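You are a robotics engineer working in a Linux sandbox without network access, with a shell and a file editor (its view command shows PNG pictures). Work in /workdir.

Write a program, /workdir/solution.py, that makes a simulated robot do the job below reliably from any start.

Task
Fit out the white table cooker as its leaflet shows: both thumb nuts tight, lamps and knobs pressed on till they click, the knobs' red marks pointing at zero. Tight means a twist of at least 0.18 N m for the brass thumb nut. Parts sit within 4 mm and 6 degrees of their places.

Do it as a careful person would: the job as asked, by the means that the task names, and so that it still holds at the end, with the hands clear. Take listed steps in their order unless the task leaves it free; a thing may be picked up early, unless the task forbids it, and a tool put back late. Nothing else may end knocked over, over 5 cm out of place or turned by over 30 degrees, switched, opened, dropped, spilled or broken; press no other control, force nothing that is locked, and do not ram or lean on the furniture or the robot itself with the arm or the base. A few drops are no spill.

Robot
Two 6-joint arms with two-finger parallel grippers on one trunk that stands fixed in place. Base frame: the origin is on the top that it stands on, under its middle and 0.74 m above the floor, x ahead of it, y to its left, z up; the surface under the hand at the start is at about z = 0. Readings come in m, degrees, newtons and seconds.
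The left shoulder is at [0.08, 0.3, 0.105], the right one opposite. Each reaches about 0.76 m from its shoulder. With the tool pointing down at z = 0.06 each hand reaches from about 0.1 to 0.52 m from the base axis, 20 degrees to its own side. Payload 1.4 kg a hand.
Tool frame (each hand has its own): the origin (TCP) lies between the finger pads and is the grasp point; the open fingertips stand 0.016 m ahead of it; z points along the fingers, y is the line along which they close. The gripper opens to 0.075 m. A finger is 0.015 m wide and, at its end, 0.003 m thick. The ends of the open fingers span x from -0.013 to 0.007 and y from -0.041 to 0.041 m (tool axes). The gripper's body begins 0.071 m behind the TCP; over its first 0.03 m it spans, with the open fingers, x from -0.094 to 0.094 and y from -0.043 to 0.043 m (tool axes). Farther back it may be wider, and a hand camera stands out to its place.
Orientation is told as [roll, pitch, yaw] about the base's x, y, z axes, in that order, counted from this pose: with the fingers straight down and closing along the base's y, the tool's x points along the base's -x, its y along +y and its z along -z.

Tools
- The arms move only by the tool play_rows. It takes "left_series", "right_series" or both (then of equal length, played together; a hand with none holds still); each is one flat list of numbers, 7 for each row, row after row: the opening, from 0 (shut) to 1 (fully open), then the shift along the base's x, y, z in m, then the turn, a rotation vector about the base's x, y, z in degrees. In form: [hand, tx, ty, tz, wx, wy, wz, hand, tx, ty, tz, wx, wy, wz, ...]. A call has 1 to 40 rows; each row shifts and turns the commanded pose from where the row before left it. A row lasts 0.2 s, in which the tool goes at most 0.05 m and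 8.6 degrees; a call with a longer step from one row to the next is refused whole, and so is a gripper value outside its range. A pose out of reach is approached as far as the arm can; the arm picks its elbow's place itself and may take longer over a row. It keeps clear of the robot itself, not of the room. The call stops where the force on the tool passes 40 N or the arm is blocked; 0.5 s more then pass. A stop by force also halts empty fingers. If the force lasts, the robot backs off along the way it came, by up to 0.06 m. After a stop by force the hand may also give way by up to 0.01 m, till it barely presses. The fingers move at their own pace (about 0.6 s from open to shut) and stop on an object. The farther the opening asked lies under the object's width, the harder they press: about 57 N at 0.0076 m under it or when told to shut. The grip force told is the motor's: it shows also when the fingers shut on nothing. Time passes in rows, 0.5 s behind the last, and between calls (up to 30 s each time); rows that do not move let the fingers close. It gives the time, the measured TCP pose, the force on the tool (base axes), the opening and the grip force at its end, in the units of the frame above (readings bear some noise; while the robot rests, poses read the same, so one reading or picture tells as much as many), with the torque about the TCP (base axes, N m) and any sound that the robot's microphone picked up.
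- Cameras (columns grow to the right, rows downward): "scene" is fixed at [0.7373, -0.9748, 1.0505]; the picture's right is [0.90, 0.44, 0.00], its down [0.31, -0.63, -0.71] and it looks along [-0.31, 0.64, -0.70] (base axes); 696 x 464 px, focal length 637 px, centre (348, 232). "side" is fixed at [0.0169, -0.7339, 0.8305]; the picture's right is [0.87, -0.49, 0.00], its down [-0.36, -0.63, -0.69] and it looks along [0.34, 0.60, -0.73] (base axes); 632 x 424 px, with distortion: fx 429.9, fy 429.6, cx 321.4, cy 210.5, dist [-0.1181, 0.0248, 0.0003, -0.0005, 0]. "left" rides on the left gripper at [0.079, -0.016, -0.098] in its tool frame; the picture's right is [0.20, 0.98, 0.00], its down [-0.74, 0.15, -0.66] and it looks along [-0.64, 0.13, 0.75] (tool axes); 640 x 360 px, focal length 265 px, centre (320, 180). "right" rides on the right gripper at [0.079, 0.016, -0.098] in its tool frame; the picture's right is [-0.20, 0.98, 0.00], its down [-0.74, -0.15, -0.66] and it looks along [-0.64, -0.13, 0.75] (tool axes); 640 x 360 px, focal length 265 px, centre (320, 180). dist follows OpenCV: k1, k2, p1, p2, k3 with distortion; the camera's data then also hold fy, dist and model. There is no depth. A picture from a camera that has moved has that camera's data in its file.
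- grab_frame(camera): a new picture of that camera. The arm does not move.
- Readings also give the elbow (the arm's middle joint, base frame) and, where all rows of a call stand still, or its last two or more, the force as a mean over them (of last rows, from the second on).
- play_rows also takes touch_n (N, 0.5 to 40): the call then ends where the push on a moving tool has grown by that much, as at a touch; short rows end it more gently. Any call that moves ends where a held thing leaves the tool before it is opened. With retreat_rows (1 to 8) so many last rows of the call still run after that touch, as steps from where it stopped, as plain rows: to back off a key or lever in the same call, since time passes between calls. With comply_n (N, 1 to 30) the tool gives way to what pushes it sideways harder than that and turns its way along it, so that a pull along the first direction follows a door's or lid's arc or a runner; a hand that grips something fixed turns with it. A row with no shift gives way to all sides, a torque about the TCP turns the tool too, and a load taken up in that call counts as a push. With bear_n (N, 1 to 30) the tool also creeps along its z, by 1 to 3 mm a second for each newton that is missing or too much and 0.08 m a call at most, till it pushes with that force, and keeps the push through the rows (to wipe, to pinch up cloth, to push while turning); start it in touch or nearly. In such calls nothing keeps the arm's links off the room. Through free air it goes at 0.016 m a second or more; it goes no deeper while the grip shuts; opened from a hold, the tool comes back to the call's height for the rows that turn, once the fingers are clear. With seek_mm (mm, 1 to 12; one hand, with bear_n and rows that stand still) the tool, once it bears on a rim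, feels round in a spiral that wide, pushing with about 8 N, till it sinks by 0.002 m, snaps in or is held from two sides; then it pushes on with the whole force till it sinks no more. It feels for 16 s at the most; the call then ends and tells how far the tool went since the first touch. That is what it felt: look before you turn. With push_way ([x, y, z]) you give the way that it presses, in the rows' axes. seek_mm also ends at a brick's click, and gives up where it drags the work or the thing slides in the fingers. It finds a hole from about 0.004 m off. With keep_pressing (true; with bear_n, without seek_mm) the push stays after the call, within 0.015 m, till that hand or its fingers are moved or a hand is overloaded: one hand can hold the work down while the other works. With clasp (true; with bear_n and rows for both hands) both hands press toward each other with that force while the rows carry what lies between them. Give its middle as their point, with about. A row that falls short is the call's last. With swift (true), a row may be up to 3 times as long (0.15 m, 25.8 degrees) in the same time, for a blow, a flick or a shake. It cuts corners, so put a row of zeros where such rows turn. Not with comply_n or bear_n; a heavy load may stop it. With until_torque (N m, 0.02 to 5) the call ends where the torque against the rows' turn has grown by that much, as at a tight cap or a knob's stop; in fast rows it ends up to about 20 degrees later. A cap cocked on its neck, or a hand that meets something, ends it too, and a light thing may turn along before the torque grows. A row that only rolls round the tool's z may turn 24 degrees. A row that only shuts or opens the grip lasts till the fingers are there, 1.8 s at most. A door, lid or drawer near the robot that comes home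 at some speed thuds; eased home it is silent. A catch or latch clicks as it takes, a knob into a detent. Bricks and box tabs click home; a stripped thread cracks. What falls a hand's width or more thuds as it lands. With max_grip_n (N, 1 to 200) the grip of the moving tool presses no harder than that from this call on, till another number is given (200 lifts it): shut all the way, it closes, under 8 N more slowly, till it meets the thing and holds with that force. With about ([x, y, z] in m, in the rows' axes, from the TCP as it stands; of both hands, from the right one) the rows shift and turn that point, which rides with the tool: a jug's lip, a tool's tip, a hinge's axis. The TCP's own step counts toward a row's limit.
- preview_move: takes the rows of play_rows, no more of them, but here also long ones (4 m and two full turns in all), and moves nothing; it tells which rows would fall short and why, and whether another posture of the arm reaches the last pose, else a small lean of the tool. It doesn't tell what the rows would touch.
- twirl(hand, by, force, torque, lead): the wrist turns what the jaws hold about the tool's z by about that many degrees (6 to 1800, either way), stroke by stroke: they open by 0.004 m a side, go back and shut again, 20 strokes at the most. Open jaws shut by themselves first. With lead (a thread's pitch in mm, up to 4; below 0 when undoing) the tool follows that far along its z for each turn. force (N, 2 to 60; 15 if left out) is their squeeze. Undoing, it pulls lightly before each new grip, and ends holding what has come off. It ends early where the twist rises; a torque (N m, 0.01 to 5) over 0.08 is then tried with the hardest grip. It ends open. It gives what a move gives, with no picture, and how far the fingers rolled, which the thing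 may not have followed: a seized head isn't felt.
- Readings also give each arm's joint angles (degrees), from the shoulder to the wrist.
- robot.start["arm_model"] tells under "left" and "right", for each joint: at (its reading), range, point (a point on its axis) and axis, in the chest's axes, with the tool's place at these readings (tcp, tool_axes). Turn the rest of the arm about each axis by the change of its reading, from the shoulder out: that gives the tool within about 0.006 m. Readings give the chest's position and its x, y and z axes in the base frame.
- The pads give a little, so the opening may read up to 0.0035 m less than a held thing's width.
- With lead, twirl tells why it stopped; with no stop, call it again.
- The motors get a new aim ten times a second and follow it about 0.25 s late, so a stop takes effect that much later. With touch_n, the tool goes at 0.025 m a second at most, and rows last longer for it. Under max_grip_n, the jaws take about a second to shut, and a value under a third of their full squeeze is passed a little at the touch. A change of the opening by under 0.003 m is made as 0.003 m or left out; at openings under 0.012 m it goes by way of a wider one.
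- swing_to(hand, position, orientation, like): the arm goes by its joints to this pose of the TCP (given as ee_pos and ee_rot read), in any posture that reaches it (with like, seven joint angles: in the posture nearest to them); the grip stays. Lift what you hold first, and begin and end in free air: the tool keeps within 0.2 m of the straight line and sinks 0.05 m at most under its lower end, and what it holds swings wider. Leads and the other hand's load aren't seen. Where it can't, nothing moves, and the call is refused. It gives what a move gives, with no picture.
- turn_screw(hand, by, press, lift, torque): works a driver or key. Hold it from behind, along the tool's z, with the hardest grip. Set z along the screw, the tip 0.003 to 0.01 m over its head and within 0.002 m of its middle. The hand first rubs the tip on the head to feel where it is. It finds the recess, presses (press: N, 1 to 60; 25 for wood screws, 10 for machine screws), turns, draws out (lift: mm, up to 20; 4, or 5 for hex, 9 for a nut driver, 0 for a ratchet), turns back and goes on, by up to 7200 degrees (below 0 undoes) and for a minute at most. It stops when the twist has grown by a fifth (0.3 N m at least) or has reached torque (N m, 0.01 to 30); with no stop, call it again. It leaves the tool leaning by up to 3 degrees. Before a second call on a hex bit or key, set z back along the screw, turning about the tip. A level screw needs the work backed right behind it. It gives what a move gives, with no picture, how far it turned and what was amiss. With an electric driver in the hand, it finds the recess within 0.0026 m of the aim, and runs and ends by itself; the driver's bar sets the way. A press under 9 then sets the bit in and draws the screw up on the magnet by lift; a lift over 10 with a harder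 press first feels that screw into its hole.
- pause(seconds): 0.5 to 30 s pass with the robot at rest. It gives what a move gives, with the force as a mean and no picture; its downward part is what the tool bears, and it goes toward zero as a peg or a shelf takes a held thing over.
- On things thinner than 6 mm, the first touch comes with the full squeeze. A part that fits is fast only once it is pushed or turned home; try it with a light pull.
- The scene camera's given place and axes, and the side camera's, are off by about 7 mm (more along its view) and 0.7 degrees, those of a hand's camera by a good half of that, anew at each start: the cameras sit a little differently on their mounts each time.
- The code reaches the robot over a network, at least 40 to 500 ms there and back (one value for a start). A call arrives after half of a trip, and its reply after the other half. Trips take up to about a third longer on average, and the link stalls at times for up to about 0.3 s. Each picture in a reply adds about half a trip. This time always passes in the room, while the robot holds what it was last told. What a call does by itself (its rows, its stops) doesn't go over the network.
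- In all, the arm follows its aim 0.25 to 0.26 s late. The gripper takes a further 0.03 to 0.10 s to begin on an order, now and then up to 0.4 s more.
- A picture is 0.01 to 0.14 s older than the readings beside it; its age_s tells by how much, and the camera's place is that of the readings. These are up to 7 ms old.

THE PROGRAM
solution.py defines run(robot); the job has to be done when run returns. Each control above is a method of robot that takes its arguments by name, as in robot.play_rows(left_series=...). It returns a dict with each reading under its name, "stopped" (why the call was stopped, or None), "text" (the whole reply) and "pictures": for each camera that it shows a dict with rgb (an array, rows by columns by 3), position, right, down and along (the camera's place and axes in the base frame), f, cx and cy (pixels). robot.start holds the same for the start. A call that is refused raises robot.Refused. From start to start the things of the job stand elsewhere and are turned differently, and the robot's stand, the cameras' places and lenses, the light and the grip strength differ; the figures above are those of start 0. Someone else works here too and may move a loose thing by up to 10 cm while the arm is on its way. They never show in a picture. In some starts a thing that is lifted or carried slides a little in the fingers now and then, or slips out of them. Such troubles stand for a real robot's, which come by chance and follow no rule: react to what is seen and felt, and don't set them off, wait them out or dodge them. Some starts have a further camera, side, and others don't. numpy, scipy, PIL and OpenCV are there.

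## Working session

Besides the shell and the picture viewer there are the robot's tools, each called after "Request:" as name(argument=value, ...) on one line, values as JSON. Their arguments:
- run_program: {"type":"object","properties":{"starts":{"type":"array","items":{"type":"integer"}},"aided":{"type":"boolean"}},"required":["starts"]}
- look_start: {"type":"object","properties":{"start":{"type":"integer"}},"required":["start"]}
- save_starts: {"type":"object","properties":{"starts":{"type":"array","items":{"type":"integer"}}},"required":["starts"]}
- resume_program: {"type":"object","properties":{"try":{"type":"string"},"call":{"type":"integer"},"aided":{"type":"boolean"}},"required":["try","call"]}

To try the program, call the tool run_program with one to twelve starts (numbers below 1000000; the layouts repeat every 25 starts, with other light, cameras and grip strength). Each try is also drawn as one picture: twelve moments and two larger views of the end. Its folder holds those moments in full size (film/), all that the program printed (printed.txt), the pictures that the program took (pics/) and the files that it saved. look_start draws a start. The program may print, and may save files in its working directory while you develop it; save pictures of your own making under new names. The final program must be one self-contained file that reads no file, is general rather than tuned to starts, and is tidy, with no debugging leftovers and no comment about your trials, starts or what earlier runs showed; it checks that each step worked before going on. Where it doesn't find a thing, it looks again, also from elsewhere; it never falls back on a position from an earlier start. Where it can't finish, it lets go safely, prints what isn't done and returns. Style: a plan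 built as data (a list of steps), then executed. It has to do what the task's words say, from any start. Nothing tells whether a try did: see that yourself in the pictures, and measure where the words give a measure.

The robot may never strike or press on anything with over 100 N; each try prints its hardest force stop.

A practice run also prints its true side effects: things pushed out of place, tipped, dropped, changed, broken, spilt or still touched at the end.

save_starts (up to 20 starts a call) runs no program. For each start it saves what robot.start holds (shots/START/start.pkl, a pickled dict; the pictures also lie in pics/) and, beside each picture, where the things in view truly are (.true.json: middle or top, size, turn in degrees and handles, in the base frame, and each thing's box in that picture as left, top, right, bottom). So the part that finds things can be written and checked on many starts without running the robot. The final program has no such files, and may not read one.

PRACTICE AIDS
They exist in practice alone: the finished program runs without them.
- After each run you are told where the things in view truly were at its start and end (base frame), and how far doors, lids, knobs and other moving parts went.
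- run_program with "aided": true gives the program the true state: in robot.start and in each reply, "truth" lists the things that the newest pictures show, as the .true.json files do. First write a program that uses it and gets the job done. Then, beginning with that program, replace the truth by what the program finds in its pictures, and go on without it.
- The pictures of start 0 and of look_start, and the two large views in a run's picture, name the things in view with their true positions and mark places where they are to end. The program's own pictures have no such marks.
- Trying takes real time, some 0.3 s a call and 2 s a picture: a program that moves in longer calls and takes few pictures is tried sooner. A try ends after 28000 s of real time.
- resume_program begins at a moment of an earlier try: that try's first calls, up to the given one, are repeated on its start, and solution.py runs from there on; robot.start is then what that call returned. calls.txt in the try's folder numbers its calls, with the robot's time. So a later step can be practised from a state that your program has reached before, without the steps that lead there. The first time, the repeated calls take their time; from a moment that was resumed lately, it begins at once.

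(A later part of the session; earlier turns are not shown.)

```bash
cd /workdir; cat src/f_world.py
```

```text
# ------------------------------------------------------------------------------------------------
# What is known of the bench
# ------------------------------------------------------------------------------------------------

class Thing:
    def __init__(self, kind, pose):
        self.kind, self.pose = kind, pose
        self.slot, self.sure, self.failed_grasps = None, False, []

    @property
    def middle(self):
        return apply(self.pose, self.kind.shape.middle)

    def cast(self, eye, rays):
        return self.kind.shape.cast(apply(inv(self.pose), eye), rays @ self.pose[:3, :3])[:2]

    def met_by(self, eye, rays):
        """Indices of the rays that come near it."""
        to = self.middle - eye
        inside = to @ to - self.kind.shape.reach ** 2
        return np.arange(len(rays)) if inside < 0 else np.flatnonzero(rays @ to > math.sqrt(inside))


def cast_at(things, eye, rays):
    """Distance and paint of what each ray meets among these things."""
    depth, paint = np.full(len(rays), FAR), np.full(len(rays), PAINT["room"])
    for thing in things:
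        k = thing.met_by(eye, rays)
        if len(k):
            distance, colour = thing.cast(eye, rays[k])
            nearer = distance < depth[k]
            depth[k[nearer]], paint[k[nearer]] = distance[nearer], colour[nearer]
    return depth, paint


def among(things):
    """The surroundings, as Fit takes them."""
    return lambda view, rays: cast_at(things, view.eye, rays)


class Terrain:
    """Heights of things on a grid of millimetres, plain and with margins."""

    CORNER, CELLS = np.array([-0.1, -0.72]), np.array([760, 1440])

    def __init__(self, things):
        self.top = np.full(self.CELLS, -0.3, np.float32)
        solids = [apply(thing.pose, np.vstack([s.low, s.high])) for thing in things for s in thing.kind.shape.solids]
        for corners in sorted(solids, key=lambda X: X[:, 2].max()):
            outline = cv2.convexHull(np.round((corners[:, 1::-1] - self.CORNER[::-1]) / MM * 8).astype(np.int32))
            cv2.fillConvexPoly(self.top, outline, float(corners[:, 2].max()), cv2.LINE_8, 3)
        self.near = cv2.dilate(self.top, np.ones((3, 3), np.uint8))
        self.wide = cv2.dilate(self.near, disc(4))
        self.cruise = np.maximum(self.wide, 40 * MM)
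        self.under = cv2.erode(self.top, np.ones((9, 9), np.uint8))
        self.firm = np.maximum(cv2.dilate(self.under, np.ones((9, 9), np.uint8)), 0)

    def cell(self, X):
        at = np.nan_to_num((X[..., :2] - self.CORNER) / MM + 0.5).astype(int).clip(0, self.CELLS - 1)
        return at[..., 0], at[..., 1]

    def height(self, X):
        return self.top[self.cell(X)]

    def ground(self, X):
        """Height of what would bear a thing there: pegs and thin walls do not count."""
        return self.firm[self.cell(X)]

    def float_of(self, kind, poses):
        """How far a thing would drop from each of these poses."""
        X = kind.feet @ np.swapaxes(poses[:, :3, :3], 1, 2) + poses[:, None, :3, 3]
        return (X[..., 2] - self.ground(X)).min(1)


def grid(centre, half, step, z=0.0):
    """Points over a rectangle, as an array of rows and columns."""
    axes = [np.linspace(c - h, c + h, int(2 * h / step) + 1) for c, h in zip(centre, half)]
    return np.stack(np.meshgrid(*axes, [z], indexing="ij"), -1)[:, :, 0]


def disc(radius):
    return cv2.getStructuringElement(cv2.MORPH_ELLIPSE, (2 * radius + 1,) * 2)


class Scene:
    """A view, and what the known things would show in it."""

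    STEP = 3

    def __init__(self, view, things):
        self.view = view
        tone = ((tones(view.image * view.arm.white) - TONE_LOW) / TONE_STEP).astype(int).clip(0, TONE_COUNT - 1)
        self.tone = np.ravel_multi_index(np.moveaxis(tone, -1, 0), TONE_COUNT).astype(np.int32)
        columns, rows = (np.arange(self.STEP // 2, n + self.STEP // 2, self.STEP) for n in view.size)
        self.rays = view.rays(np.stack(np.meshgrid(columns, rows), -1).astype(float)).reshape(-1, 3)
        self.grid = len(rows), len(columns)
        self.depth, self.paint = cast_at(things, view.eye, self.rays)

    def add(self, thing):
        depth, paint = cast_at([thing], self.view.eye, self.rays)
        nearer = depth < self.depth + 2 * MM
        self.depth[nearer], self.paint[nearer] = depth[nearer], paint[nearer]

    def look_up(self, X):
        """For points: whether they would show, the tone seen there and its likelihood without them."""
        view = self.view
        uv = np.round(view.project(X)).astype(int)
        u, v = uv[..., 0].clip(0, view.size[0] - 1), uv[..., 1].clip(0, view.size[1] - 1)
        cell = v // self.STEP * self.grid[1] + u // self.STEP
        sight = X - view.eye
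        shown = (u == uv[..., 0]) & (v == uv[..., 1]) & ~view.blocked[v, u]
        shown &= np.einsum("...c,...c", sight, sight) < (self.depth[cell] + 4 * MM) ** 2
        tone = self.tone[v, u]
        return shown, tone, LIKELY[self.paint[cell], tone]


def evidence(kind, poses, scenes, marks=False):
    """For an array of poses: how much better the thing, or its marks, explain the pictures; and its area in them."""
    points, normals, paints, areas = kind.marks if marks else kind.skin
    R = np.swapaxes(poses[:, :3, :3], 1, 2)
    X, N = points @ R + poses[:, None, :3, 3], normals @ R
    gain, area = np.zeros(len(poses)), np.zeros(len(poses))
    for scene in scenes:
        shown, tone, without = scene.look_up(X)
        if marks:
            without = LIKELY[kind.plain[:, None, None], tone].max(0) - 2
        facing = np.einsum("pnc,pc->pn", N, unit(scene.view.eye - X.mean(1))).clip(0) * areas * shown
        gain += np.sum(facing * (LIKELY[paints, tone] - without).clip(-6, 6), 1)
        area += facing.sum(1)
    return gain, area


def best_views(views, point, count, reach=0.0):
    """The views that show a point most closely."""
    shown = [v for v in views if (point - v.eye) @ v.frame[:3, 2] > 0.03 and norm(point - v.eye) < 0.4
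             and (v.shows(v.project(point), 8) or reach > 0.05 and v.inside(v.project(point), -100))]
    return sorted(shown, key=lambda v: norm(point - v.eye))[:count]


def guess_pose(kind, up, centre, radius, scenes, terrain, rng, yaw=math.pi, lift=0.0, uneven=False):
    """The likeliest resting pose near a place, on the terrain or at a given height, by ever closer random tries."""
    count = int(np.clip((1 if kind.spins and abs(up[2]) > 0.99 else 3) * 250 * radius / kind.shape.reach, 150, 1500))
    rolls = kind.is_round and not kind.spins and abs(up[2]) < 0.9
    limits = np.array([radius, radius, yaw, math.pi * rolls, 0, 0, 0])
    tries = np.r_[centre[:2], np.zeros(5)] + rng.uniform(-1, 1, (count, 7)) * limits
    spread = limits * [0.25, 0.25, 0.1, 0.1, 0, 0, 0]
    if uneven and lift:
        spread[4:] = 2 * DEG, 2 * DEG, 6 * MM
    elif uneven:
        spread[4:6] = 8 * DEG
        tries[:, 4:6] = rng.normal(0, 14 * DEG, (count, 2))
    for round_ in range(7 if uneven else 4):
        poses = kind.resting(up, tries[:, 2], tries[:, 3])
        middle = poses[:, :3, :3] @ kind.shape.middle + poses[:, :3, 3]
        poses[:, :3, :3] = about_axis(0, tries[:, 4]) @ about_axis(1, tries[:, 5]) @ poses[:, :3, :3]
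        middle += np.c_[tries[:, :2], tries[:, 6] + (lift or terrain.ground(tries))]
        poses[:, :3, 3] = middle - poses[:, :3, :3] @ kind.shape.middle
        if uneven and not lift:
            poses[:, 2, 3] -= terrain.float_of(kind, poses) + 0.5 * MM
        gain = evidence(kind, poses, scenes)[0]
        order = np.argsort(-gain)[:max(12 >> round_, 3)]
        kept = tries[order]
        noise = rng.normal(size=(70, 7)) * spread * (0.75 if uneven else 0.5) ** round_
        tries = np.vstack([kept, np.resize(kept, (70, 7)) + noise])
    return gain[order[0]], poses[order[0]]


def firm_in(anchor, T, shift_sd, turn_sd):
    """Information matrix that holds T within these deviations, as measured at and along another frame."""
    lever = np.eye(6)
    lever[:3, 3:] = np.cross(np.eye(3), anchor[:3, 3] - T[:3, 3]).T
    lever = np.kron(np.eye(2), anchor[:3, :3].T) @ lever
    return lever.T @ stiffness(shift_sd, turn_sd) @ lever


def firm_at(kind, T, shift_sd, turn_sd):
    return firm_in(shift(*apply(T, kind.shape.middle)), T, shift_sd, turn_sd)


def laid_down(kind, T, terrain):
    """The resting pose next to T, how far T is turned and lifted from it, and whether the ground there is even."""
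    up = T[2, :3]
    ups = [S[:3, :3] @ u for S in kind.same for u in kind.ups]
    if kind.is_round:
        ups = [np.r_[unit(up[:2] + 1e-9) * norm(u[:2]), u[2]] for u in ups]
    rest = max(ups, key=lambda u: u @ up)
    middle = apply(T, kind.shape.middle)
    R = swing(T[:3, :3] @ rest, EZ) @ T[:3, :3]
    level = frame(R, middle - R @ kind.shape.middle)
    corners = apply(level, kind.shape.corners)
    drop = corners[:, 2].min() - terrain.ground(middle)
    return shift(z=-drop) @ level, angle_between(rest, up), drop, np.ptp(terrain.near[terrain.cell(corners)].clip(0)) < MM


def pin_down(kind, T, scenes, things, terrain):
    """Fits a thing's edges freely, and again at rest if it turns out to be so. Also tells how plausible that is."""
    around, views = among(things), [scene.view for scene in scenes]
    firmness = firm_at(kind, T, [4 * MM, 4 * MM, 2.5 * MM], [6 * DEG, 6 * DEG, 10 * DEG])
    fit = Fit(kind.shape, T, views, firmness, (8, 5, 3) if kind.shape.reach > 0.05 else (4, 3, 2), around)
    if len(kind.alike):
        poses = fit.pose @ kind.alike
        T = poses[evidence(kind, poses, scenes, marks=True)[0].argmax()]
        firmness = firm_at(kind, T, [4 * MM, 4 * MM, 2.5 * MM], [6 * DEG, 6 * DEG, 10 * DEG])
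        fit = Fit(kind.shape, T, views, firmness, (5, 3, 2) if kind.shape.reach > 0.05 else (3, 2, 2), around)
    level, tilt, drop, even = laid_down(kind, fit.pose, terrain)
    if kind is not PANEL and (even or tilt < 14 * DEG) and abs(drop) < 4 * MM:
        firmness = firm_at(kind, level, [3 * MM, 3 * MM, 0.15 * MM], [0.1 * DEG, 0.1 * DEG, 8 * DEG])
        at_rest = Fit(kind.shape, level, views, firmness, (3, 2), around)
        if at_rest.support > fit.support - (0.2 if even else 0.1):
            return at_rest, 1.0
    corners = apply(fit.pose, kind.shape.corners)
    sunk = (terrain.under[terrain.cell(corners)] - corners[:, 2]).max()
    afloat = (corners[:, 2] - terrain.wide[terrain.cell(corners)]).min() * (kind is not PANEL)
    return fit, (0.8 if even else 0.95) / (1 + (max(sunk - MM, afloat - MM, 0) / (4 * MM)) ** 2)


def borne_out(kind, fit, scenes):
    """How much a fitted thing explains of the pictures; 0 if they do not bear it out."""
    gain, area = (value[0] for value in evidence(kind, fit.pose[None], scenes))
    if TRACE > 1: print("   try", kind.name, (apply(fit.pose, kind.shape.middle) / MM).round(), fit.pose[2, :3].round(2), "gain %.0f mean %.2f support %.2f count %.0f" % (gain * 1e6, gain / (area + 1e-9), fit.support, fit.count))
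    return gain * (0.6 + fit.support) if fit.support > 0.35 and gain > 0.8 * area and fit.count > 20 else 0.0


def track(kind, T, firmness, scene, things):
    """Follows a thing in one picture from where it is believed to be; None if it is not there."""
    rng = np.random.default_rng(0)
    root = np.linalg.cholesky(np.linalg.inv(firmness))
    tries = rng.normal(0, 1.5, (300, 6))
    for round_ in range(4):
        steps = tries @ root.T
        poses = np.tile(T, (len(tries), 1, 1))
        poses[:, :3, :3] = Rotation.from_rotvec(steps[:, 3:]).as_matrix() @ T[:3, :3]
        poses[:, :3, 3] += steps[:, :3]
        order = np.argsort(np.sum(tries ** 2, 1) / 2 - evidence(kind, poses, [scene])[0] / (4 * MM) ** 2)[:6]
        tries = np.vstack([tries[order], np.resize(tries[order], (90, 6)) + rng.normal(0, 0.6 ** (round_ + 1), (90, 6))])
    reaches = (8, 5, 3, 2) if kind.shape.reach > 0.05 else (4, 3, 2)
    fits = [Fit(kind.shape, start, [scene.view], firmness, reaches, among(things), T) for start in (T, poses[order[0]])]
    fit = max(fits, key=lambda fit: fit.support)
    gain, area = (value[0] for value in evidence(kind, fit.pose[None], [scene]))
    if TRACE: trace("track", kind.name, "sup %.2f/%.2f n %.0f mean %.1f" % (fits[0].support, fits[1].support, fit.count, gain / (area + 1e-9)), "moved", mmdeg(gap(fit.pose, T)), show(scene.view, [Thing(kind, fit.pose)]))
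    return fit if fit.support > 0.25 and gain > 0.2 * area else None


def identify(kinds, spot, scenes, things, terrain, rng, believed=None):
    """The thing of one of these kinds that the pictures show at a spot, or None."""
    guesses = []
    for kind in kinds:
        near = [scenes[view] for view in best_views(scenes, spot, 4, kind.shape.reach)]
        reach = kind.shape.reach
        step = reach < 0.05 and np.ptp(terrain.ground(grid(spot[:2], (reach, reach), reach / 4))) > 3 * MM
        for up, uneven in itertools.product(kind.ups, {False, step}):
            lift = 24 * MM * (kind is PANEL)
            guesses.append((*guess_pose(kind, up, spot, 0.75 * reach, near, terrain, rng, math.pi, lift, uneven), kind))
    guesses.sort(key=lambda guess: -guess[0])
    if believed is not None:
        guesses.insert(0, (max(guesses[0][0], 1e-9), believed, kinds[0]))
    best, best_merit = None, 0.0
    for gain, T, kind in guesses[:6]:
        if gain <= 0 or gain < 0.6 * guesses[0][0]:
            break
        count = 8 if kind.shape.reach > 0.05 else 5
        close = [scenes[view] for view in best_views(scenes, apply(T, kind.shape.middle), count, kind.shape.reach)]
        fit, plausible = pin_down(kind, T, close, things, terrain)
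        merit = plausible * borne_out(kind, fit, [scenes[view] for view in best_views(scenes, spot, 4, kind.shape.reach)])
        if merit > best_merit:
            best, best_merit = Thing(kind, fit.pose), merit
            best.support = fit.support
            if TRACE: best.mean = np.divide(*evidence(kind, fit.pose[None], close))[0]
    return best


def strangeness(paints, spots, scenes):
    """For each paint and spot: how much better that paint there explains the pictures than the known things do."""
    total, count = np.zeros((len(paints),) + spots.shape[:-1]), np.zeros(spots.shape[:-1])
    for scene in scenes:
        shown, tone, without = scene.look_up(spots)
        distance = np.sum((spots[shown] - scene.view.eye) ** 2, -1)
        total[:, shown] += 0.05 / distance * (LIKELY[paints[:, None], tone[shown]] - without[shown]).clip(-4, 4)
        count[shown] += 0.05 / distance
    return total / (count + 0.7)


def search(wanted, views, things, centre, half):
    """Finds things of the wanted kinds where the pictures show something that is not yet explained."""
    rng = np.random.default_rng(len(views))
    terrain = Terrain(things)
    scenes = {view: Scene(view, things) for view in views}
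    wanted, things, found = list(wanted), list(things), []
    floor = grid(centre, half, 3 * MM)
    on_bench = (np.abs(ndimage.maximum_filter(terrain.height(floor), 3)) < 0.08) & (floor[..., 0] > 0.115)
    floor[..., 2] = terrain.ground(floor)
    spots = np.stack([floor + [0, 0, 7 * MM], floor + [0, 0, 21 * MM]])
    for big in (True, False):
        tried, misses, by_paint = ~on_bench, 0, None
        while misses < (4 if big else 12):
            kinds = [kind for kind in dict.fromkeys(wanted) if (kind.shape.reach > 0.05) == big]
            if not kinds:
                break
            if by_paint is None:
                paints = np.unique(np.concatenate([kind.skin[2] for kind in kinds]))
                by_paint = strangeness(paints, spots, scenes.values())
            strange = by_paint.max(0)
            strength = ndimage.uniform_filter(strange, (1, 15, 15) if big else (1, 3, 3))
            wide, close = (ndimage.uniform_filter(strange.clip(0), (1, n, n), mode="nearest") for n in (31, 19))
            sprawl = (1.6 * wide - 0.6 * close) * (not big)
            peak = np.unravel_index(np.argmax((strength - 2 * sprawl) * ~tried), strength.shape)
            if strength[peak] < 0.5 or tried[peak[1:]]:
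                break
            window = ndimage.uniform_filter(by_paint[:, peak[0]], (1, 3, 3))[(slice(None), *peak[1:])]
            likely = [kind for kind in kinds if window[np.isin(paints, kind.skin[2])].max() > 0.4 * strength[peak]]
            thing = identify(likely, spots[peak], scenes, things, terrain, rng)
            distance = np.linalg.norm(floor - floor[peak[1:]], axis=-1)
            tried |= distance < (40 if big else 9) * MM
            if TRACE > 1: print("peak", (spots[peak] / MM).round(), round(strength[peak], 1), thing and thing.kind.name)
            if thing:
                wanted.remove(thing.kind)
                things.append(thing)
                found.append(thing)
                by_paint = None
                for scene in scenes.values():
                    scene.add(thing)
            else:
                misses += 1
                tried |= distance < 12 * MM * sprawl[peak]
    return found
```

```bash
cd /workdir; cat src/d_models.py; cat dev/lib.py dev/drive.py dev/t.sh dev/m.py; cat dev/cfg.json
```

```text
# ------------------------------------------------------------------------------------------------
# The things, in millimetres
# ------------------------------------------------------------------------------------------------

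# Cross-sections of a finger from the tip back: z, camera side, far side, thickness at each of the two.
FINGER = np.array([[14.2, 6.2, -5.3, 2.7, 2], [-8.5, 5.8, -23.6, 6.7, 4], [-25, 7, -34.2, 11.2, 6],
                   [-42.5, 6.4, -49.2, 20.4, 8], [-56, 9, -62, 23, 10], [-68, 15, -94, 24, 12]])


def gripper_solids(side, width):
    """The fingers and what the hand's own camera sees of the body, in the tool frame."""
    half = width / 2 / MM
    solids = [box((-60, 22), (-48, 48), (-92, -66), "finger", step=FAR)]
    for s in (1, -1):
        rings = [np.array([(back, s * half, z), (front, s * half, z), (front, s * (half + thick), z),
                           (back, s * (half + thin), z)]) * MM for z, front, back, thick, thin in FINGER]
        solids += [Solid(a, b, "finger") for a, b in zip(rings, rings[1:])]
        solids.append(box((-60, 17), sorted((s * (half - 40), s * (half + 31))), (-76, -62), "finger", step=FAR))
    return solids


REGULATOR_AT, CAPACITOR_AT, TERMINAL_AT, ELEMENT_AT, STUD_AT = (106, 98), (66, 0), (-112, 0), (-14, 98), (106, 166)
LAMP_AT = 28
PEGS_AT = [(ELEMENT_AT[0] + 52 * math.cos(a * DEG), s * ELEMENT_AT[1] + 52 * math.sin(a * DEG))
           for s in (1, -1) for a in (120, 240, 0)]


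def pan_solids():
    solids = [box((-142, 142), (-202, 202), (5, 8), "floor", step=FAR)]
    pockets = [(CAPACITOR_AT, 8.5, 14, 8.4), (TERMINAL_AT, 12, 22, 10.3)]
    for s in (1, -1):
        solids += [box(sorted((s * 143, s * 140)), (-203, 203), (5, 29), "wall", top="rim", step=5 * MM),
                   box((-143, 143), sorted((s * 203, s * 200)), (5, 29), "wall", top="rim", step=5 * MM),
                   drum(8, (8, 39), "steel", (STUD_AT[0], s * STUD_AT[1]), sides=6, top="shine"),
                   drum(2.5, (39, 53), "shine", (STUD_AT[0], s * STUD_AT[1]), sides=10)]
        solids += [drum(3, (8, 42), "steel", (-110.4, s * ELEMENT_AT[1] + y), sides=10, top="shine")
                   for y in (-23.5, 23.5)]
        for angle in (45, 135, 225, 315):
            place = shift(ELEMENT_AT[0] * MM, s * ELEMENT_AT[1] * MM) @ turn(EZ, angle * DEG)
            stem, flare = box((84, 85.5), (-6, 6), (8, 34), "steel"), box((87.7, 89), (-6, 6), (0, 39), "steel")
            solids += [stem.at(place), Solid(stem.high, flare.high, "shine").at(place)]
        pockets.append(((REGULATOR_AT[0], s * REGULATOR_AT[1]), 18, 22, 10.4))
    for ((x, y), wide, long, mouth), s in itertools.product(pockets, (1, -1)):
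        solids.append(box((x - wide - 2.6, x + wide + 2.6), sorted((y + s * long, y + s * (long + 2.6))), (8, 14),
                          "black", step=2.1 * MM))
        solids += [box(sorted((x + r * wide, x + r * (wide + 2.6))), sorted((y + s * mouth, y + s * (long + 2.6))),
                       (8, 14), "black", step=2.1 * MM) for r in (1, -1)]
    return solids + [drum(3.5, (8, 18.5), "steel", at, sides=10, top="shine") for at in PEGS_AT]


def board_solids(long, wide):
    return [box((-long, long), (-wide, wide), (0, 7.6), "edge", top="board", step=6 * MM)]


def rack_solids():
    """The board with the holder for the lamps and the pegs for the springs."""
    solids = board_solids(174.5, 99.5) + [box((71.4, 165.8), (55.1, 84.8), (7, 28), "edge", top="board", step=3 * MM)]
    for x in (94, 146):
        solids.append(drum(5.6, (27, 28.1), "bore", (x, 70), sides=10))
        solids += [drum(3.2, (7, 16), "edge", (x, y), top="board", sides=10) for y in (-70, -24, 22)]
    return solids


def rest_solids():
    return board_solids(28, 197) + [box((-22, 22), (y - 9, y + 9), (7, 24), "edge") for y in (-130, 130)]


def bench_solids():
    """The bench top, with its origin on the front edge."""
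    return [box((-1000, 0), (-1000, 1000), (-40, 0), "table", step=10 * MM)]


def stand_solids():
    """The robot's own pole, and the plates and feet of its arms."""
    solids = [drum(57, (0, 45), "liner", step=FAR), drum(40, (45, 400), "liner", step=FAR)]
    for y in (-300, 300):
        solids += [box((22, 98), (y - 100, y + 100), (0, 6), "panel", step=FAR),
                   drum(48, (6, 160), "finger", (60, y), step=FAR)]
    return solids


def regulator_solids():
    solids = [box((-16.8, 16.8), (-20.8, 20.8), (0, 17.2), "case"),
              box((-16.8, 16.8), (-20.8, 20.8), (17.2, 23), "mirror", top="plate"),
              box((7.4, 16.4), (-19.8, 19.8), (22, 23.1), "blue"), box((15, 16.9), (-16, 16), (5, 13.6), "blue"),
              drum(3, (23, 46.5), "mirror", sides=10, top="shine")]
    return solids + [box((-13.8, -12.8), (y - 3, y + 3), (23, 26), "brass") for y in (-13.8, 13.8)]


def terminal_solids():
    solids = [box((-10.8, 10.8), (-20.8, 20.8), (0, 18.6), "white")]
    for y in (-13, 0, 13):
        solids += [drum(3.3, (18, 18.9), "brass", (0, y), sides=10),
                   drum(2.8, (-10.9, 10.9), "black", (-7.8, y), sides=10).at(turn(EY, 90 * DEG))]
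    return solids


def element_solids():
    solids = hoop(68.6, 80.7, (8.7, 27.2), "liner", top="ring", step=4 * MM)
    solids += hoop(80.7, 82.6, (0, 19), "mirror", step=4 * MM)
    return solids + [drum(80, (0, 8.7), "coil", step=FAR), box((-105.2, -84.4), (-17.8, 17.8), (6, 24.4), "ceramic"),
                     box((-102.2, -87.4), (-14.8, 14.8), (24, 24.9), "lid"),
                     box((-69, 25), (-1.6, 1.6), (17, 20), "rim", step=4 * MM)]


def panel_solids():
    solids = [box((-28, 28), (-185, 185), (0, 3), "panel", step=4 * MM)]
    for s, paint in ((-1, "orange"), (1, "red")):
        solids += [drum(11.3, (2, 3.1), paint, (0, s * LAMP_AT)), drum(5.5, (2, 3.2), "bore", (0, s * LAMP_AT)),
                   drum(4.9, (2, 3.1), "bore", (0, s * REGULATOR_AT[1]), sides=12),
                   drum(3.5, (2, 3.1), "bore", (0, s * STUD_AT[1]), sides=10)]
    return solids


def nut_solids():
    return [drum(13.1, (5, 14), "brass", sides=20), drum(6.2, (0, 5), "brass"),
            drum(2.6, (-0.1, 14.1), "bore", sides=10)]


def lamp_solids(paint):
    return [drum(3.3, (0, 4), "black", taper=-1.4, sides=12), drum(4.7, (4, 17), "black", sides=12),
            drum(7.6, (17, 19), "mirror"), drum(7.3, (19, 27.3), paint)]


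def knob_solids():
    return [drum(16.8, (0, 16.8), "white", taper=0.4, sides=24), box((-15.2, -1.7), (-1.4, 1.4), (16, 17), "red"),
            box((-17, -14), (-1.4, 1.4), (5, 16), "red"), drum(3.2, (-0.1, 1), "bore", sides=10)]


class Kind:
    """A sort of thing: its shape, the turns that leave it the same, how it may lie and how it may be held.

    ups are its own directions that may point up at rest; rests those with which it may be put down.
    A pinch is a point (mm), the direction along
    which the fingers close on it, the width there, and how far past the point their tips may reach.
    alike are the moves that keep its outline; the paints in marks, seen against those in plain, tell them apart.
    """

    def __init__(self, name, solids, same=1, either_end=False, is_round=False, ups=(EZ,), pinches=(), mass=0.0,
                 alike=(), marks=(), plain=(), rests=None):
        self.name, self.shape, self.is_round, self.mass = name, Shape(solids), is_round, mass
        self.ups = [unit(up) for up in ups]
        self.rests = [unit(up) for up in rests or ups]
        self.spins, self.squeeze = same > 2, 200 if mass else 30
        turns = [turn(EZ, 2 * math.pi * k / same) for k in range(same)]
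        flip = frame(None, self.shape.middle) @ turn(EX, math.pi) @ frame(None, -self.shape.middle)
        self.same = np.array(turns + [flip @ T for T in turns] * either_end)
        self.skin = self.shape.skin(300 if self.shape.reach > 0.05 else 100)
        self.feet = self.shape.points[::len(self.shape.points) // 120 + 1]
        self.alike = np.array(alike)
        if marks:
            dense = self.shape.skin(600)
            marked = np.isin(dense[2], [PAINT[name] for name in marks])
            self.marks, self.plain = [column[marked] for column in dense], np.array([PAINT[name] for name in plain])
        if not pinches:
            return
        grasps = []
        angles = np.arange(-15, 16, 7.5) if mass else np.arange(-180, 180, 7.5)
        for (point, closing, width, depths), sense, angle in itertools.product(pinches, (1, -1), angles * DEG):
            across = sense * unit(closing)
            along = rot(across * angle) @ -EZ
            grasps += [(frame(np.c_[np.cross(across, along), across, along],
                              np.array(point) * MM + along * (depth * MM - FINGERTIP)), width * MM, depth * MM)
                       for depth in depths]
        self.grasps, self.widths, self.depths = map(np.array, zip(*grasps))

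    def resting(self, up, yaw=0.0, spin=0.0):
        """Its frames, for arrays of angles, with the middle above the origin and the lowest corner at height 0."""
        tipped = swing(up, EZ)
        T = np.zeros(np.shape(yaw) + (4, 4))
        T[..., :3, :3] = about_axis(2, yaw) @ tipped @ about_axis(2, spin + 0 * yaw)
        T[..., :2, 3] = -(T[..., :3, :3] @ self.shape.middle)[..., :2]
        T[..., 2, 3], T[..., 3, 3] = -(self.shape.corners @ tipped[2]).min(), 1
        return T


def all_round(radius, height, width, depths, count):
    """Pinches at equal angles about a thing's axis."""
    return [((radius * math.cos(a), radius * math.sin(a), height), (math.cos(a), math.sin(a), 0), width, depths)
            for a in np.arange(count) * (2 if radius else 1) * math.pi / count]


def turns_about(axis, count, height=0.0):
    """Turns at equal angles about an axis through a point of a thing's own z axis."""
    return [shift(z=height * MM) @ turn(axis, 2 * math.pi * k / count) @ shift(z=-height * MM) for k in range(count)]


FINGERTIP = 15 * MM
PAN, BOARD, RACK = Kind("pan", pan_solids()), Kind("board", board_solids(173, 105)), Kind("rack", rack_solids())
REST, STAND, BENCH = Kind("rest", rest_solids()), Kind("stand", stand_solids()), Kind("bench", bench_solids())
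SPRING = Kind("support spring", [drum(7.2, (0, 19.8), "spring")], 24, True, True, (EZ, EX),
              [((0, 0, z), EY, 15, (3, 7)) for z in (10, 14)])
CAPACITOR = Kind("capacitor", [box((-7.4, 7.4), (-12.9, 12.9), (0, 22), "yellow")], 2, True, False, (EZ, EX, EY),
                 [((0, 0, z), way, width, (3, 7)) for z in (11, 15) for way, width in ((EX, 15), (EY, 26))])
TERMINAL = Kind("terminal block", terminal_solids(), 2, ups=(EZ, EX, EY, -EZ),
                pinches=[((0, 0, z), way, width, (3, 7)) for z in (10, 14) for way, width in ((EX, 22), (EY, 42))],
                alike=turns_about(EY, 4, 9.3), marks=("brass", "black"), plain=("white",))
REGULATOR = Kind("energy regulator", regulator_solids(), ups=(EZ, EX, -EX, EY, -EY),
                 pinches=[((0, 0, z), way, width, (3, 7)) for z in (12, 16) for way, width in ((EX, 34), (EY, 42))],
                 alike=turns_about(EZ, 2), marks=("blue",), plain=("case", "plate", "mirror"))
ELEMENT = Kind("element", element_solids(), is_round=True, pinches=all_round(75.5, 19, 14, (3.5,), 24), mass=0.3,
               alike=turns_about(EZ, 120), marks=("lid",), plain=("table", "board", "ring", "coil", "panel"))
PANEL = Kind("control panel", panel_solids(), mass=0.17,
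             pinches=[((0, y, 1.5), EX, 56, (9,)) for y in (-50, -25, 0, 25, 50)], marks=("orange", "red"), plain=("panel",),
             alike=[shift(y=y * MM) @ T for y in range(-150, 151, 3) for T in turns_about(EZ, 2)])
NUT = Kind("thumb nut", nut_solids(), 24, False, True, (EZ, -EZ, EX, (5, 0, 7)), [((0, 0, 9.5), EY, 26, (3, 6))],
           rests=(EZ, EX))
LAMPS = {paint: Kind(paint + " lamp", lamp_solids(paint), 24, False, True, (EZ, -EZ, (5, 0, 1)),
                     [((0, 0, 23), EY, 15, (3, 5)), ((0, 0, 9), EY, 10, (3,))], rests=((5, 0, 1),))
         for paint in ("orange", "red")}
KNOB = Kind("knob", knob_solids(), 1, False, True, (EZ, -EZ, EX), all_round(0, 9.5, 34, (3, 7), 12),
            alike=[A @ B for A in turns_about(EX, 2, 8.4) for B in turns_about(EZ, 90)], marks=("red", "bore"), plain=("white",))
# loads the src modules into one namespace
import sys,glob,pickle,json,time,os; sys.path.insert(0,'/workdir/dev')
from mont import mont
for _f in sorted(glob.glob('/workdir/src/[a-z]_*.py')): exec(compile(open(_f).read(),_f,'exec'))
np.set_printoptions(precision=3,suppress=True,linewidth=170)
def bgr(i): return np.ascontiguousarray(i[...,::-1])
KINDS={k.name:k for k in [PAN,BOARD,RACK,REST,STAND,BENCH,*PARTS]}
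def _kind(n): return KINDS[n]
def _step(n): return next(s for s in PLAN if s.name==n)
Kind.__reduce__=lambda s:(_kind,(s.name,))
Step.__reduce__=lambda s:(_step,(s.name,))
Hand.__getstate__=lambda s:{k:v for k,v in s.__dict__.items() if k not in('robot',)}
DEV=type('D',(),dict(out=None,n=0,robot=None))
def mmdeg(s): return '['+' '.join('%.1f'%v for v in np.asarray(s)[:3]/MM)+' | '+' '.join('%.1f'%v for v in np.asarray(s)[3:]/DEG)+']'
def trace(*a):
    print('%4d'%(DEV.robot.n if DEV.robot else 0),*a,file=DEV.out or sys.stdout,flush=True)
def draw(view,things,s=1,col=(0,255,0)):
    im=bgr((view.image*view.arm.white).clip(0,255).astype(np.uint8))
    if s!=1: im=cv2.resize(im,None,fx=s,fy=s,interpolation=cv2.INTER_CUBIC)
    for th in things:
        sh,T=th.kind.shape,th.pose
        k=sh.outline(apply(inv(T),view.eye))[0];X=apply(T,sh.points[k]);X=X[(X-view.eye)@view.frame[:3,2]>.02]
        for u in (view.project(X)+.5)*s-.5:
            if 0<=u[0]<im.shape[1]-1 and 0<=u[1]<im.shape[0]-1: im[int(u[1]+.5),int(u[0]+.5)]=col
    return im
def crop(w,things,X,half=.03,size=300):
    u=w.project(np.array(X));s=size/2/(half/max((X-w.eye)@w.frame[:3,2],.02)*w.focal)
    im=cv2.warpAffine(bgr((w.image*w.arm.white).clip(0,255).astype(np.uint8)),np.array([[s,0,size/2-u[0]*s],[0,s,size/2-u[1]*s]]),(size,size),flags=cv2.INTER_CUBIC)
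    for th in things:
        sh,T=th.kind.shape,th.pose
        for p in (w.project(apply(T,sh.points[sh.outline(apply(inv(T),w.eye))[0]]))-u)*s+size/2:
            if 0<=p[0]<size-1 and 0<=p[1]<size-1: im[int(p[1]+.5),int(p[0]+.5)]=(0,255,0)
    return im
def show(view,things,close=True):
    if not DEV.out: return ''
    DEV.n+=1;os.makedirs('dbg',exist_ok=True)
    im=crop(view,things,things[0].middle,things[0].kind.shape.reach+.014,280) if close and things[0].kind.shape.reach<.05 else draw(view,things)
    cv2.putText(im,str(DEV.n),(3,14),0,.5,(0,255,255),1);cv2.imwrite('dbg/%d.jpg'%DEV.n,im,[cv2.IMWRITE_JPEG_QUALITY,92]);return '#%d'%DEV.n
# development driver: runs the job with tracing and checkpoints. cfg in dev/cfg.json: {"resume": "runs/x/ck_N.pkl", "until": step index}
from lib import *
import lib,traceback
from rec import Log
def run(robot):
    cfg=json.load(open('/workdir/dev/cfg.json'));lib.TRACE=True;robot=Log(robot);DEV.robot=robot;DEV.out=open('trace.txt','w');t0=time.time()
    def save(i): pickle.dump((job,i,robot.n),open('ck_%02d.pkl'%i,'wb'));trace('=== checkpoint',i,'call',robot.n,'t %.0f real %.0f'%(job.hands[0].reply['t'] if 0 else max(h.reply['t'] for h in job.hands),time.time()-t0))
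    try:
        if cfg.get('resume'):
            job,first,robot.n=pickle.load(open('/workdir/'+cfg['resume'],'rb'))
            for h in job.hands: h.robot=robot
        else:
            job=Job(robot);job.survey();first=0
            pickle.dump(([(th.kind.name,th.pose) for th in job.things if th.kind not in PARTS+[REST]],job.views,[]),open('survey.pkl','wb'));del job.views;save(0)
        start=os.getcwd().split('start')[-1];lib.MODE=cfg.get('mode',{}).get(start,0)
        for i in [i for i in cfg.get('steps',{}).get(start,range(cfg.get('until',len(PLAN)))) if i>=first]:
            trace('=====',i,PLAN[i].name)
            if not job.carry_out(PLAN[i]): 
                print('NOT DONE',PLAN[i].name)
                if not cfg.get('steps') or any(h.held for h in job.hands): break
            save(i+1)
        if cfg.get('extra'): exec(open('/workdir/'+cfg['extra']).read(),{**lib.__dict__,'job':job,'robot':robot})
        else:
            T=Terrain(job.things)
            for h in job.hands: h.park(T)
    except Exception: traceback.print_exc(file=sys.stdout)
    pickle.dump([h.log for h in job.hands],open('moves.pkl','wb'))
    print('calls',robot.n,'real %.0f cpu %.0f'%(time.time()-t0,time.process_time()))
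# t.sh run-glob from-step [lines] [extra exclusion]: filtered trace
f=$(ls -d /workdir/runs/$1 | tail -1)/trace.txt
awk -v s="===== $2 " 'index($0,s){p=1} p' $f | grep -v "${4:-pan sup\|in hand}" | head -${3:-40} | cut -c1-${W:-210}
# montage of debug crops: run-dir cols scale numbers...
import sys; sys.path.insert(0,'/workdir/dev')
from mont import mont
import glob
d=glob.glob('/workdir/runs/'+sys.argv[1])[0];N=[]
for a in sys.argv[4:]:
    N+=list(range(int(a.split('-')[0]),int(a.split('-')[-1])+1))
mont([f'{d}/dbg/{n}.jpg' for n in N],int(sys.argv[2]),'/workdir/v/a.png',float(sys.argv[3]))
{"steps": {"51": [12, 13, 15, 16, 14], "56": [8, 9, 12, 17, 18, 13], "57": [12, 13, 15, 16, 14], "58": [0, 1, 2, 10, 6, 7], "61": [8, 9, 12, 17, 18, 13], "62": [6, 7, 8, 9, 12, 15, 18], "65": [0, 1, 2, 10, 6, 7], "67": [12, 13, 15, 16, 14], "69": [8, 9, 12, 17, 18, 13], "73": [6, 7, 8, 9, 12, 15, 18], "53": [0, 1, 2, 10, 6, 7], "52": [6, 7, 8, 9, 12, 15, 18]}, "mode": {"51": 0, "52": 1, "53": 2, "56": 0, "57": 1, "58": 2, "61": 0, "62": 1, "65": 2, "67": 0, "69": 1, "73": 2}}
```

```bash
cd /workdir; cat src/e_vision.py; cat dev/exp14.py
```

```text
# ------------------------------------------------------------------------------------------------
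# Pictures, and fitting shapes to their edges
# ------------------------------------------------------------------------------------------------

def contrast_table():
    """For each pair of paints: the colour direction that tells them apart, the step along it, its certainty."""
    spread = [np.outer(c, c) * shade ** 2 + np.eye(3) * ((tint * c.mean()) ** 2 + 16)
              for c, shade, tint in zip(COLOUR, SHADE, 0.075 + 0.3 * WARMTH)]
    count = len(COLOUR)
    direction, step, sure = np.zeros((count, count, 3)), np.zeros((count, count)), np.zeros((count, count))
    for a, b in itertools.product(range(count), repeat=2):
        change = COLOUR[b] - COLOUR[a]
        best = np.linalg.solve(spread[a] + spread[b], change)
        sure[a, b] = math.sqrt(best @ change)
        direction[a, b] = unit(best if sure[a, b] > 1 else np.ones(3))
        step[a, b] = direction[a, b] @ change if sure[a, b] > 1 else 45
    return direction, step, sure


def tones(rgb):
    """Log brightness, warmth and greenness of colours."""
    r, g, b = np.moveaxis(np.log(rgb + np.float32(12)), -1, 0)
    return np.stack([(r + g + b) / 3, r - b, g - (r + b) / 2], -1)


TONE_LOW, TONE_STEP, TONE_COUNT = np.array([2.5, -1.4, -0.7]), np.array([0.1, 0.025, 0.0125]), np.array([32, 144, 112])


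def likelihood_table():
    """Log likelihood of each tone under each paint, with long tails and a floor."""
    grid = TONE_LOW + (np.indices(TONE_COUNT).reshape(3, -1).T + 0.5) * TONE_STEP
    table = []
    for usual, spread, warming in zip(tones(COLOUR), np.c_[SHADE, WARMTH, GREENNESS], WARMING):
        off = grid - usual
        off[:, 2] -= off[:, 1] * usual[2] * usual[1] / (usual[1] ** 2 + 0.1)
        off[:, 1] -= warming * off[:, 0]
        density = (1 + np.sum((off / spread) ** 2, 1) / 8) ** -5.5 / spread.prod()
        table.append(np.log(density + 0.6).astype(np.float32))
    table[PAINT["room"]] = np.max([table[PAINT[name]] for name in ("room", "table", "board", "edge")], 0)
    return np.array(table)


DIRECTION, STEP, SURE = contrast_table()
LIKELY = likelihood_table()
CREASED = [PAINT[name] for name in ("white", "yellow", "ceramic", "brass")]
MIRRORS = [PAINT[name] for name in ("steel", "shine", "wall", "mirror")]


def camera_frame(picture):
    axes = Rotation.from_matrix(np.c_[picture["right"], picture["down"], picture["along"]])
    return frame(axes.as_matrix(), picture["position"])


class View:
    """A hand camera's picture with the posture in which it was taken."""

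    def __init__(self, arm, picture, way, width):
        self.arm, self.way, self.width = arm, way.copy(), width
        self.q = arm.solve(camera_frame(picture) @ inv(arm.mount_drawn))
        self.image = cv2.GaussianBlur(np.ascontiguousarray(picture["rgb"], np.uint8), (0, 0), 0.6)
        self.size = np.array(self.image.shape[1::-1])
        self.focal, self.centre = picture["f"], np.array([picture["cx"], picture["cy"]]) - 0.5
        self.refresh()

    def refresh(self):
        """Takes over the arm's present calibration and masks the gripper."""
        self.tool = self.arm.tool(self.q, self.way)
        self.frame = self.tool @ self.arm.mount
        self.eye = self.frame[:3, 3]
        mask = np.zeros(self.image.shape[:2], np.uint8)
        for solid in gripper_solids(self.arm.side, self.width):
            corners = self.project(apply(self.tool, np.vstack([solid.low, solid.high])))
            cv2.fillConvexPoly(mask, cv2.convexHull(np.round(corners).clip(-3000, 3000).astype(np.int32)), 1)
        self.gripper = mask > 0
        self.blocked = cv2.dilate(mask, np.ones((7, 7), np.uint8)) > 0

    def project(self, X):
        local = (X - self.eye) @ self.frame[:3, :3]
        return local[..., :2] / np.maximum(local[..., 2:], 0.005) * self.focal + self.centre

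    def rays(self, uv):
        return unit(np.concatenate([(uv - self.centre) / self.focal, uv[..., :1] * 0 + 1], -1) @ self.frame[:3, :3].T)

    def inside(self, uv, border=3):
        return np.all((uv >= border) & (uv < self.size - 1 - border), -1)

    def shows(self, uv, border=3):
        """Which places lie in the picture and clear of the gripper."""
        at = np.round(uv).clip(0, self.size - 1).astype(int)
        return self.inside(uv, border) & ~self.blocked[at[..., 1], at[..., 0]]

    def colours(self, uv):
        flat = uv.reshape(-1, 2).astype(np.float32)
        padded = np.resize(flat, (len(flat) // 1024 + 1, 1024, 2))
        found = cv2.remap(self.image, padded, None, cv2.INTER_LINEAR, borderMode=cv2.BORDER_REPLICATE)
        return found.reshape(-1, 3)[:len(flat)].reshape(uv.shape[:-1] + (3,)) * self.arm.white


def bare_table(view, rays):
    """Stands in for the surroundings where nothing is known of them."""
    return np.full(len(rays), FAR), np.full(len(rays), PAINT["table"])


class Edges:
    """The edge samples of a shape in one view, each matched with the picture's nearest fitting edge."""

    def __init__(self, view, shape, T, around=bare_table, masked=True):
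        self.view = view
        uv = view.project(apply(T, shape.points))
        k, cross, inner, outer = shape.outline(apply(inv(T), view.eye), view.shows(uv) if masked else view.inside(uv))
        X = apply(T, shape.points[k])
        cross = cross @ T[:3, :3].T
        distance = np.linalg.norm(X - view.eye, axis=1)
        depth, paint = around(view, unit(X - view.eye + cross * 0.7 * MM))
        outer = np.where(outer < 0, paint, outer)
        weight = np.where(inner == outer, 0.4 * np.isin(inner, CREASED), np.where(SURE[inner, outer] > 1, 1.0, 0.2))
        weight[np.isin(inner, MIRRORS)] *= 0.3
        use = (depth > distance - 2.5 * MM) & (weight > 0)
        self.index, self.inner, self.outer, self.trust = k[use], inner[use], outer[use], weight[use]
        self.points, self.tangents, self.cross = shape.points[self.index], shape.tangents[self.index], cross[use]

    def match(self, T, reach):
        """Searches up to reach pixels across each sample."""
        view, X = self.view, apply(T, self.points)
        uv = view.project(X)
        along = unit(view.project(X + self.tangents @ T[:3, :3].T * 1e-4) - uv)
        normal = along[:, ::-1] * [-1, 1]
        normal *= np.sign(np.sum(normal * (view.project(X + self.cross * 1e-4) - uv), 1))[:, None]
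        offsets = np.arange(-reach - 1, reach + 1.01, 0.5)
        line = uv[:, None] + offsets[:, None] * normal[:, None]
        profile = view.colours(line + np.array([-1.0, 0, 1])[:, None, None, None] * along[:, None]).mean(0)
        profile = np.einsum("nsc,nc->ns", profile, DIRECTION[self.inner, self.outer])
        slope = profile[:, 2:] - profile[:, :-2]
        slope = np.where(SURE[self.inner, self.outer][:, None] > 1, slope, np.abs(slope))
        enough = np.clip(0.13 * STEP[self.inner, self.outer], 4, 20)[:, None]
        before, here, after = slope[:, :-2], slope[:, 1:-1], slope[:, 2:]
        offsets = offsets[2:-2]
        merit = np.where((here >= before) & (here > after), np.minimum(here, enough + 0.3 * here), 0)
        j = (merit * np.exp(-0.5 * (offsets / reach) ** 2)).argmax(1)
        i = np.arange(len(j))
        a, b, c = before[i, j], here[i, j], after[i, j]
        offset = offsets[j] + (0.25 * (a - c) / np.minimum(a - 2 * b + c, -1e-6)).clip(-0.5, 0.5)
        self.normal, self.target = normal, uv + offset[:, None] * normal
        self.weight = self.trust * np.clip(merit[i, j] / enough[:, 0], 0, 1) ** 2

    def misfit(self, T):
        """Pixels between samples and their matches, and their change with a step of the pose."""
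        view, X = self.view, apply(T, self.points)
        uv = view.project(X)
        depth = (X - view.eye) @ view.frame[:3, 2]
        pull = np.c_[self.normal * view.focal, -np.sum(self.normal * (uv - view.centre), 1)]
        pull = pull @ view.frame[:3, :3].T / depth[:, None]
        return np.sum((uv - self.target) * self.normal, 1), np.c_[pull, np.cross(X - T[:3, 3], pull)]


class Fit:
    """A shape's pose fitted to views; support is the share of its edges that the pictures bear out."""

    def __init__(self, shape, T, views, firmness, reaches, around=bare_table, prior=None, masked=True):
        prior = T if prior is None else prior
        drawn_at = None
        for reach in reaches:
            if drawn_at is None or np.any(np.abs(gap(T, drawn_at)) > np.repeat([1.5 * MM, 3 * DEG], 3)):
                self.edges = [Edges(view, shape, T, around, masked) for view in views]
                self.edges, drawn_at = [e for e in self.edges if len(e.points) > 3], T
            for e in self.edges:
                e.match(T, reach)
            for _ in range(3):
                H, g = np.zeros((6, 6)), np.zeros(6)
                for e in self.edges:
                    misfit, slopes = e.misfit(T)
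                    weight = e.weight / (1 + (misfit / max(reach / 3, 0.8)) ** 2) ** 2 / max(1, reach / 3) ** 2
                    H += slopes.T @ (slopes * weight[:, None])
                    g += slopes.T @ (weight * misfit)
                T = moved(T, -np.linalg.solve(H + firmness, g + firmness @ gap(T, prior)))
        self.pose, self.information = T, H
        self.count = sum(e.trust.sum() for e in self.edges)
        borne = sum(np.sum(e.weight * np.exp(-0.5 * e.misfit(T)[0] ** 2)) for e in self.edges)
        self.support = borne / (self.count + 1e-9)


def sighting(view, shape, T, doubt, reaches, guess=np.zeros(6), **options):
    """Where the camera truly was, told by a shape at the known pose T: frame, information and the fit."""
    lever = np.eye(6)
    lever[:3, 3:] = np.cross(np.eye(3), T[:3, 3] - view.eye).T
    back = np.linalg.inv(lever)
    fit = Fit(shape, moved(T, -lever @ guess), [view], back.T @ np.linalg.inv(doubt) @ back, reaches, prior=T, **options)
    return T @ inv(fit.pose) @ view.frame, lever.T @ fit.information @ lever / 0.8 ** 2, fit
from lib import *
import lib,traceback
def run(robot):
    rng=np.random.default_rng(int(os.getcwd().split('start')[-1]));out=[]
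    hands=[Hand(robot,n) for n in HANDS[::-1]]
    T=Terrain([Thing(BENCH, shift(0.65, z=0.06)), Thing(STAND, np.eye(4))])
    for h in hands: h.park(T)
    for h in hands:
      for tilt in (0,30):
        try:
            while True:
                R=rot(unit(np.r_[rng.normal(size=2),0])*tilt*DEG)@rot(EZ*rng.uniform(-2,2))@DOWN
                G=frame(R,(0.325,h.side*0.098,0.03))
                if abs(R[2,1])<.1 and room_in_joints(h.arm.posture(np.array([G,shift(z=.05)@G,shift(z=-.02)@G]))).min()>3*DEG: break
            h.opening=0
            h.travel(shift(z=.02)@G,T)
            tip=np.array([0,0,.015])
            z=.03
            for k in range(12):
                z-=.006;G[2,3]=z;h.move(G,free=False)
                if h.tool[2,3]-z>.0045: break
            G[2,3]=h.tool[2,3]+.0005
            h.lift(.03)
            P=lambda: apply(h.tool,tip)
            c=apply(G,tip)
            def arc(q,pt):
                J=h.arm.jacobian(q,tip)[:3];return J[:,1]/-J[2,1],-1/J[2,1]
            def miss(pt):
                d,_=arc(h.q,pt);e=P()-pt;return (e+d*e[2])[:2]
            def hover(pt,up=.004):
                q=h.arm.posture(shift(*(pt-c))@G,h.way);q[1]-=up*arc(q,pt)[1];return h.arm.tool(q,h.way)
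            def down(base,pt,depth=.005):
                a=base.copy();d=(P()[2]-pt[2]+depth)*arc(h.q,pt)[1]
                res=[]
                for s in (.45,.75,1):
                    b=a.copy();b[1]=h.q[1]+h.bias[1]+h.FRICTION[1]+d*s;res.append(b)
                return res
            def ring(pt):
                J=h.arm.jacobian(h.q,tip)[:3];d,_=arc(h.q,pt);Jl=(J+d[:,None]*J[2])[:2]
                dq=np.zeros(6);dq[3:5]=np.linalg.solve(Jl[:,3:5],-miss(pt))
                base=h.q+h.bias+dq;w=np.array([0,0,0,1,1,0])*DEG
                return [base+w*a for a in (1.3,-1.0,.75,-.55,.35,-.15)],base,dq
            for S in rng.permutation(['A','B0','B1','C','D','E']):
                off=np.zeros(2);h.move(shift(z=.03)@G,free=False)
                for k in range(9):
                    pt=c+np.r_[rng.uniform(-1.5,1.5,2)*MM,0];rec=dict(S=str(S),k=k,tilt=tilt,side=h.side)
                    aim=pt+np.r_[off,0]
                    if S=='A':
                        g=shift(*(aim-c))@G
                        h.move(shift(z=.021)@g,free=False,last=.3);h.move(shift(z=-.0085)@g,free=False)
                    elif S in('B0','B1','C') or k==0:
                        g=hover(aim if S[0]=='B' else pt)
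                        h.follow(np.vstack([h.line(h.tool,shift(z=.025)@g),h.line(shift(z=.025)@g,g)]),free=False)
                        rec['hover']=miss(pt);rec['hz']=P()[2]-pt[2]
                        if S=='C': rows,base,dq=ring(aim);h.play(rows+down(base,pt))
                        else: h.play(down(h.sent if S=='B0' else h.q+h.bias,pt))
                    elif S=='D':
                        a=h.q+h.bias;a[1]-=h.FRICTION[1]+.008*arc(h.q,pt)[1];h.play([a,a])
                        rec['hover']=miss(pt);rec['hz']=P()[2]-pt[2]
                        rows,base,dq=ring(aim);h.play(rows+down(base,pt))
                    elif S=='E':
                        F=(1.5,2.5,3.5,4.5)[k%4];rec['F']=F;rec['before']=(P()-pt)[:2]
                        q=h.arm.posture(shift(*(pt-c))@G,h.way)+h.bias+h.load(h.q,-3.5*EZ,tip)
                        h.play([q+h.load(h.q,F*np.array([np.cos(a),np.sin(a),0]),tip) for a in np.arange(9)*np.pi/4])
                        rec['out']=(P()-pt)
                        h.play([q+h.load(h.q,F*(1-i/20)*np.array([np.cos(i*np.pi/3),np.sin(i*np.pi/3),0]),tip) for i in range(1,21)])
                    e=(P()-pt);rec.update(e=e,off=off.copy(),f=h.reply[h.name+'_contact_force'],head=h.q[0]);out.append(rec)
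                    if S!='E' and not(S=='D' and k==0): off-=e[:2]*max(.3,1/(k+1.5))
            h.lift(.04)
        except Exception: traceback.print_exc(file=sys.stdout)
      h.park(T)
      pickle.dump(out,open('exp.pkl','wb'))
```

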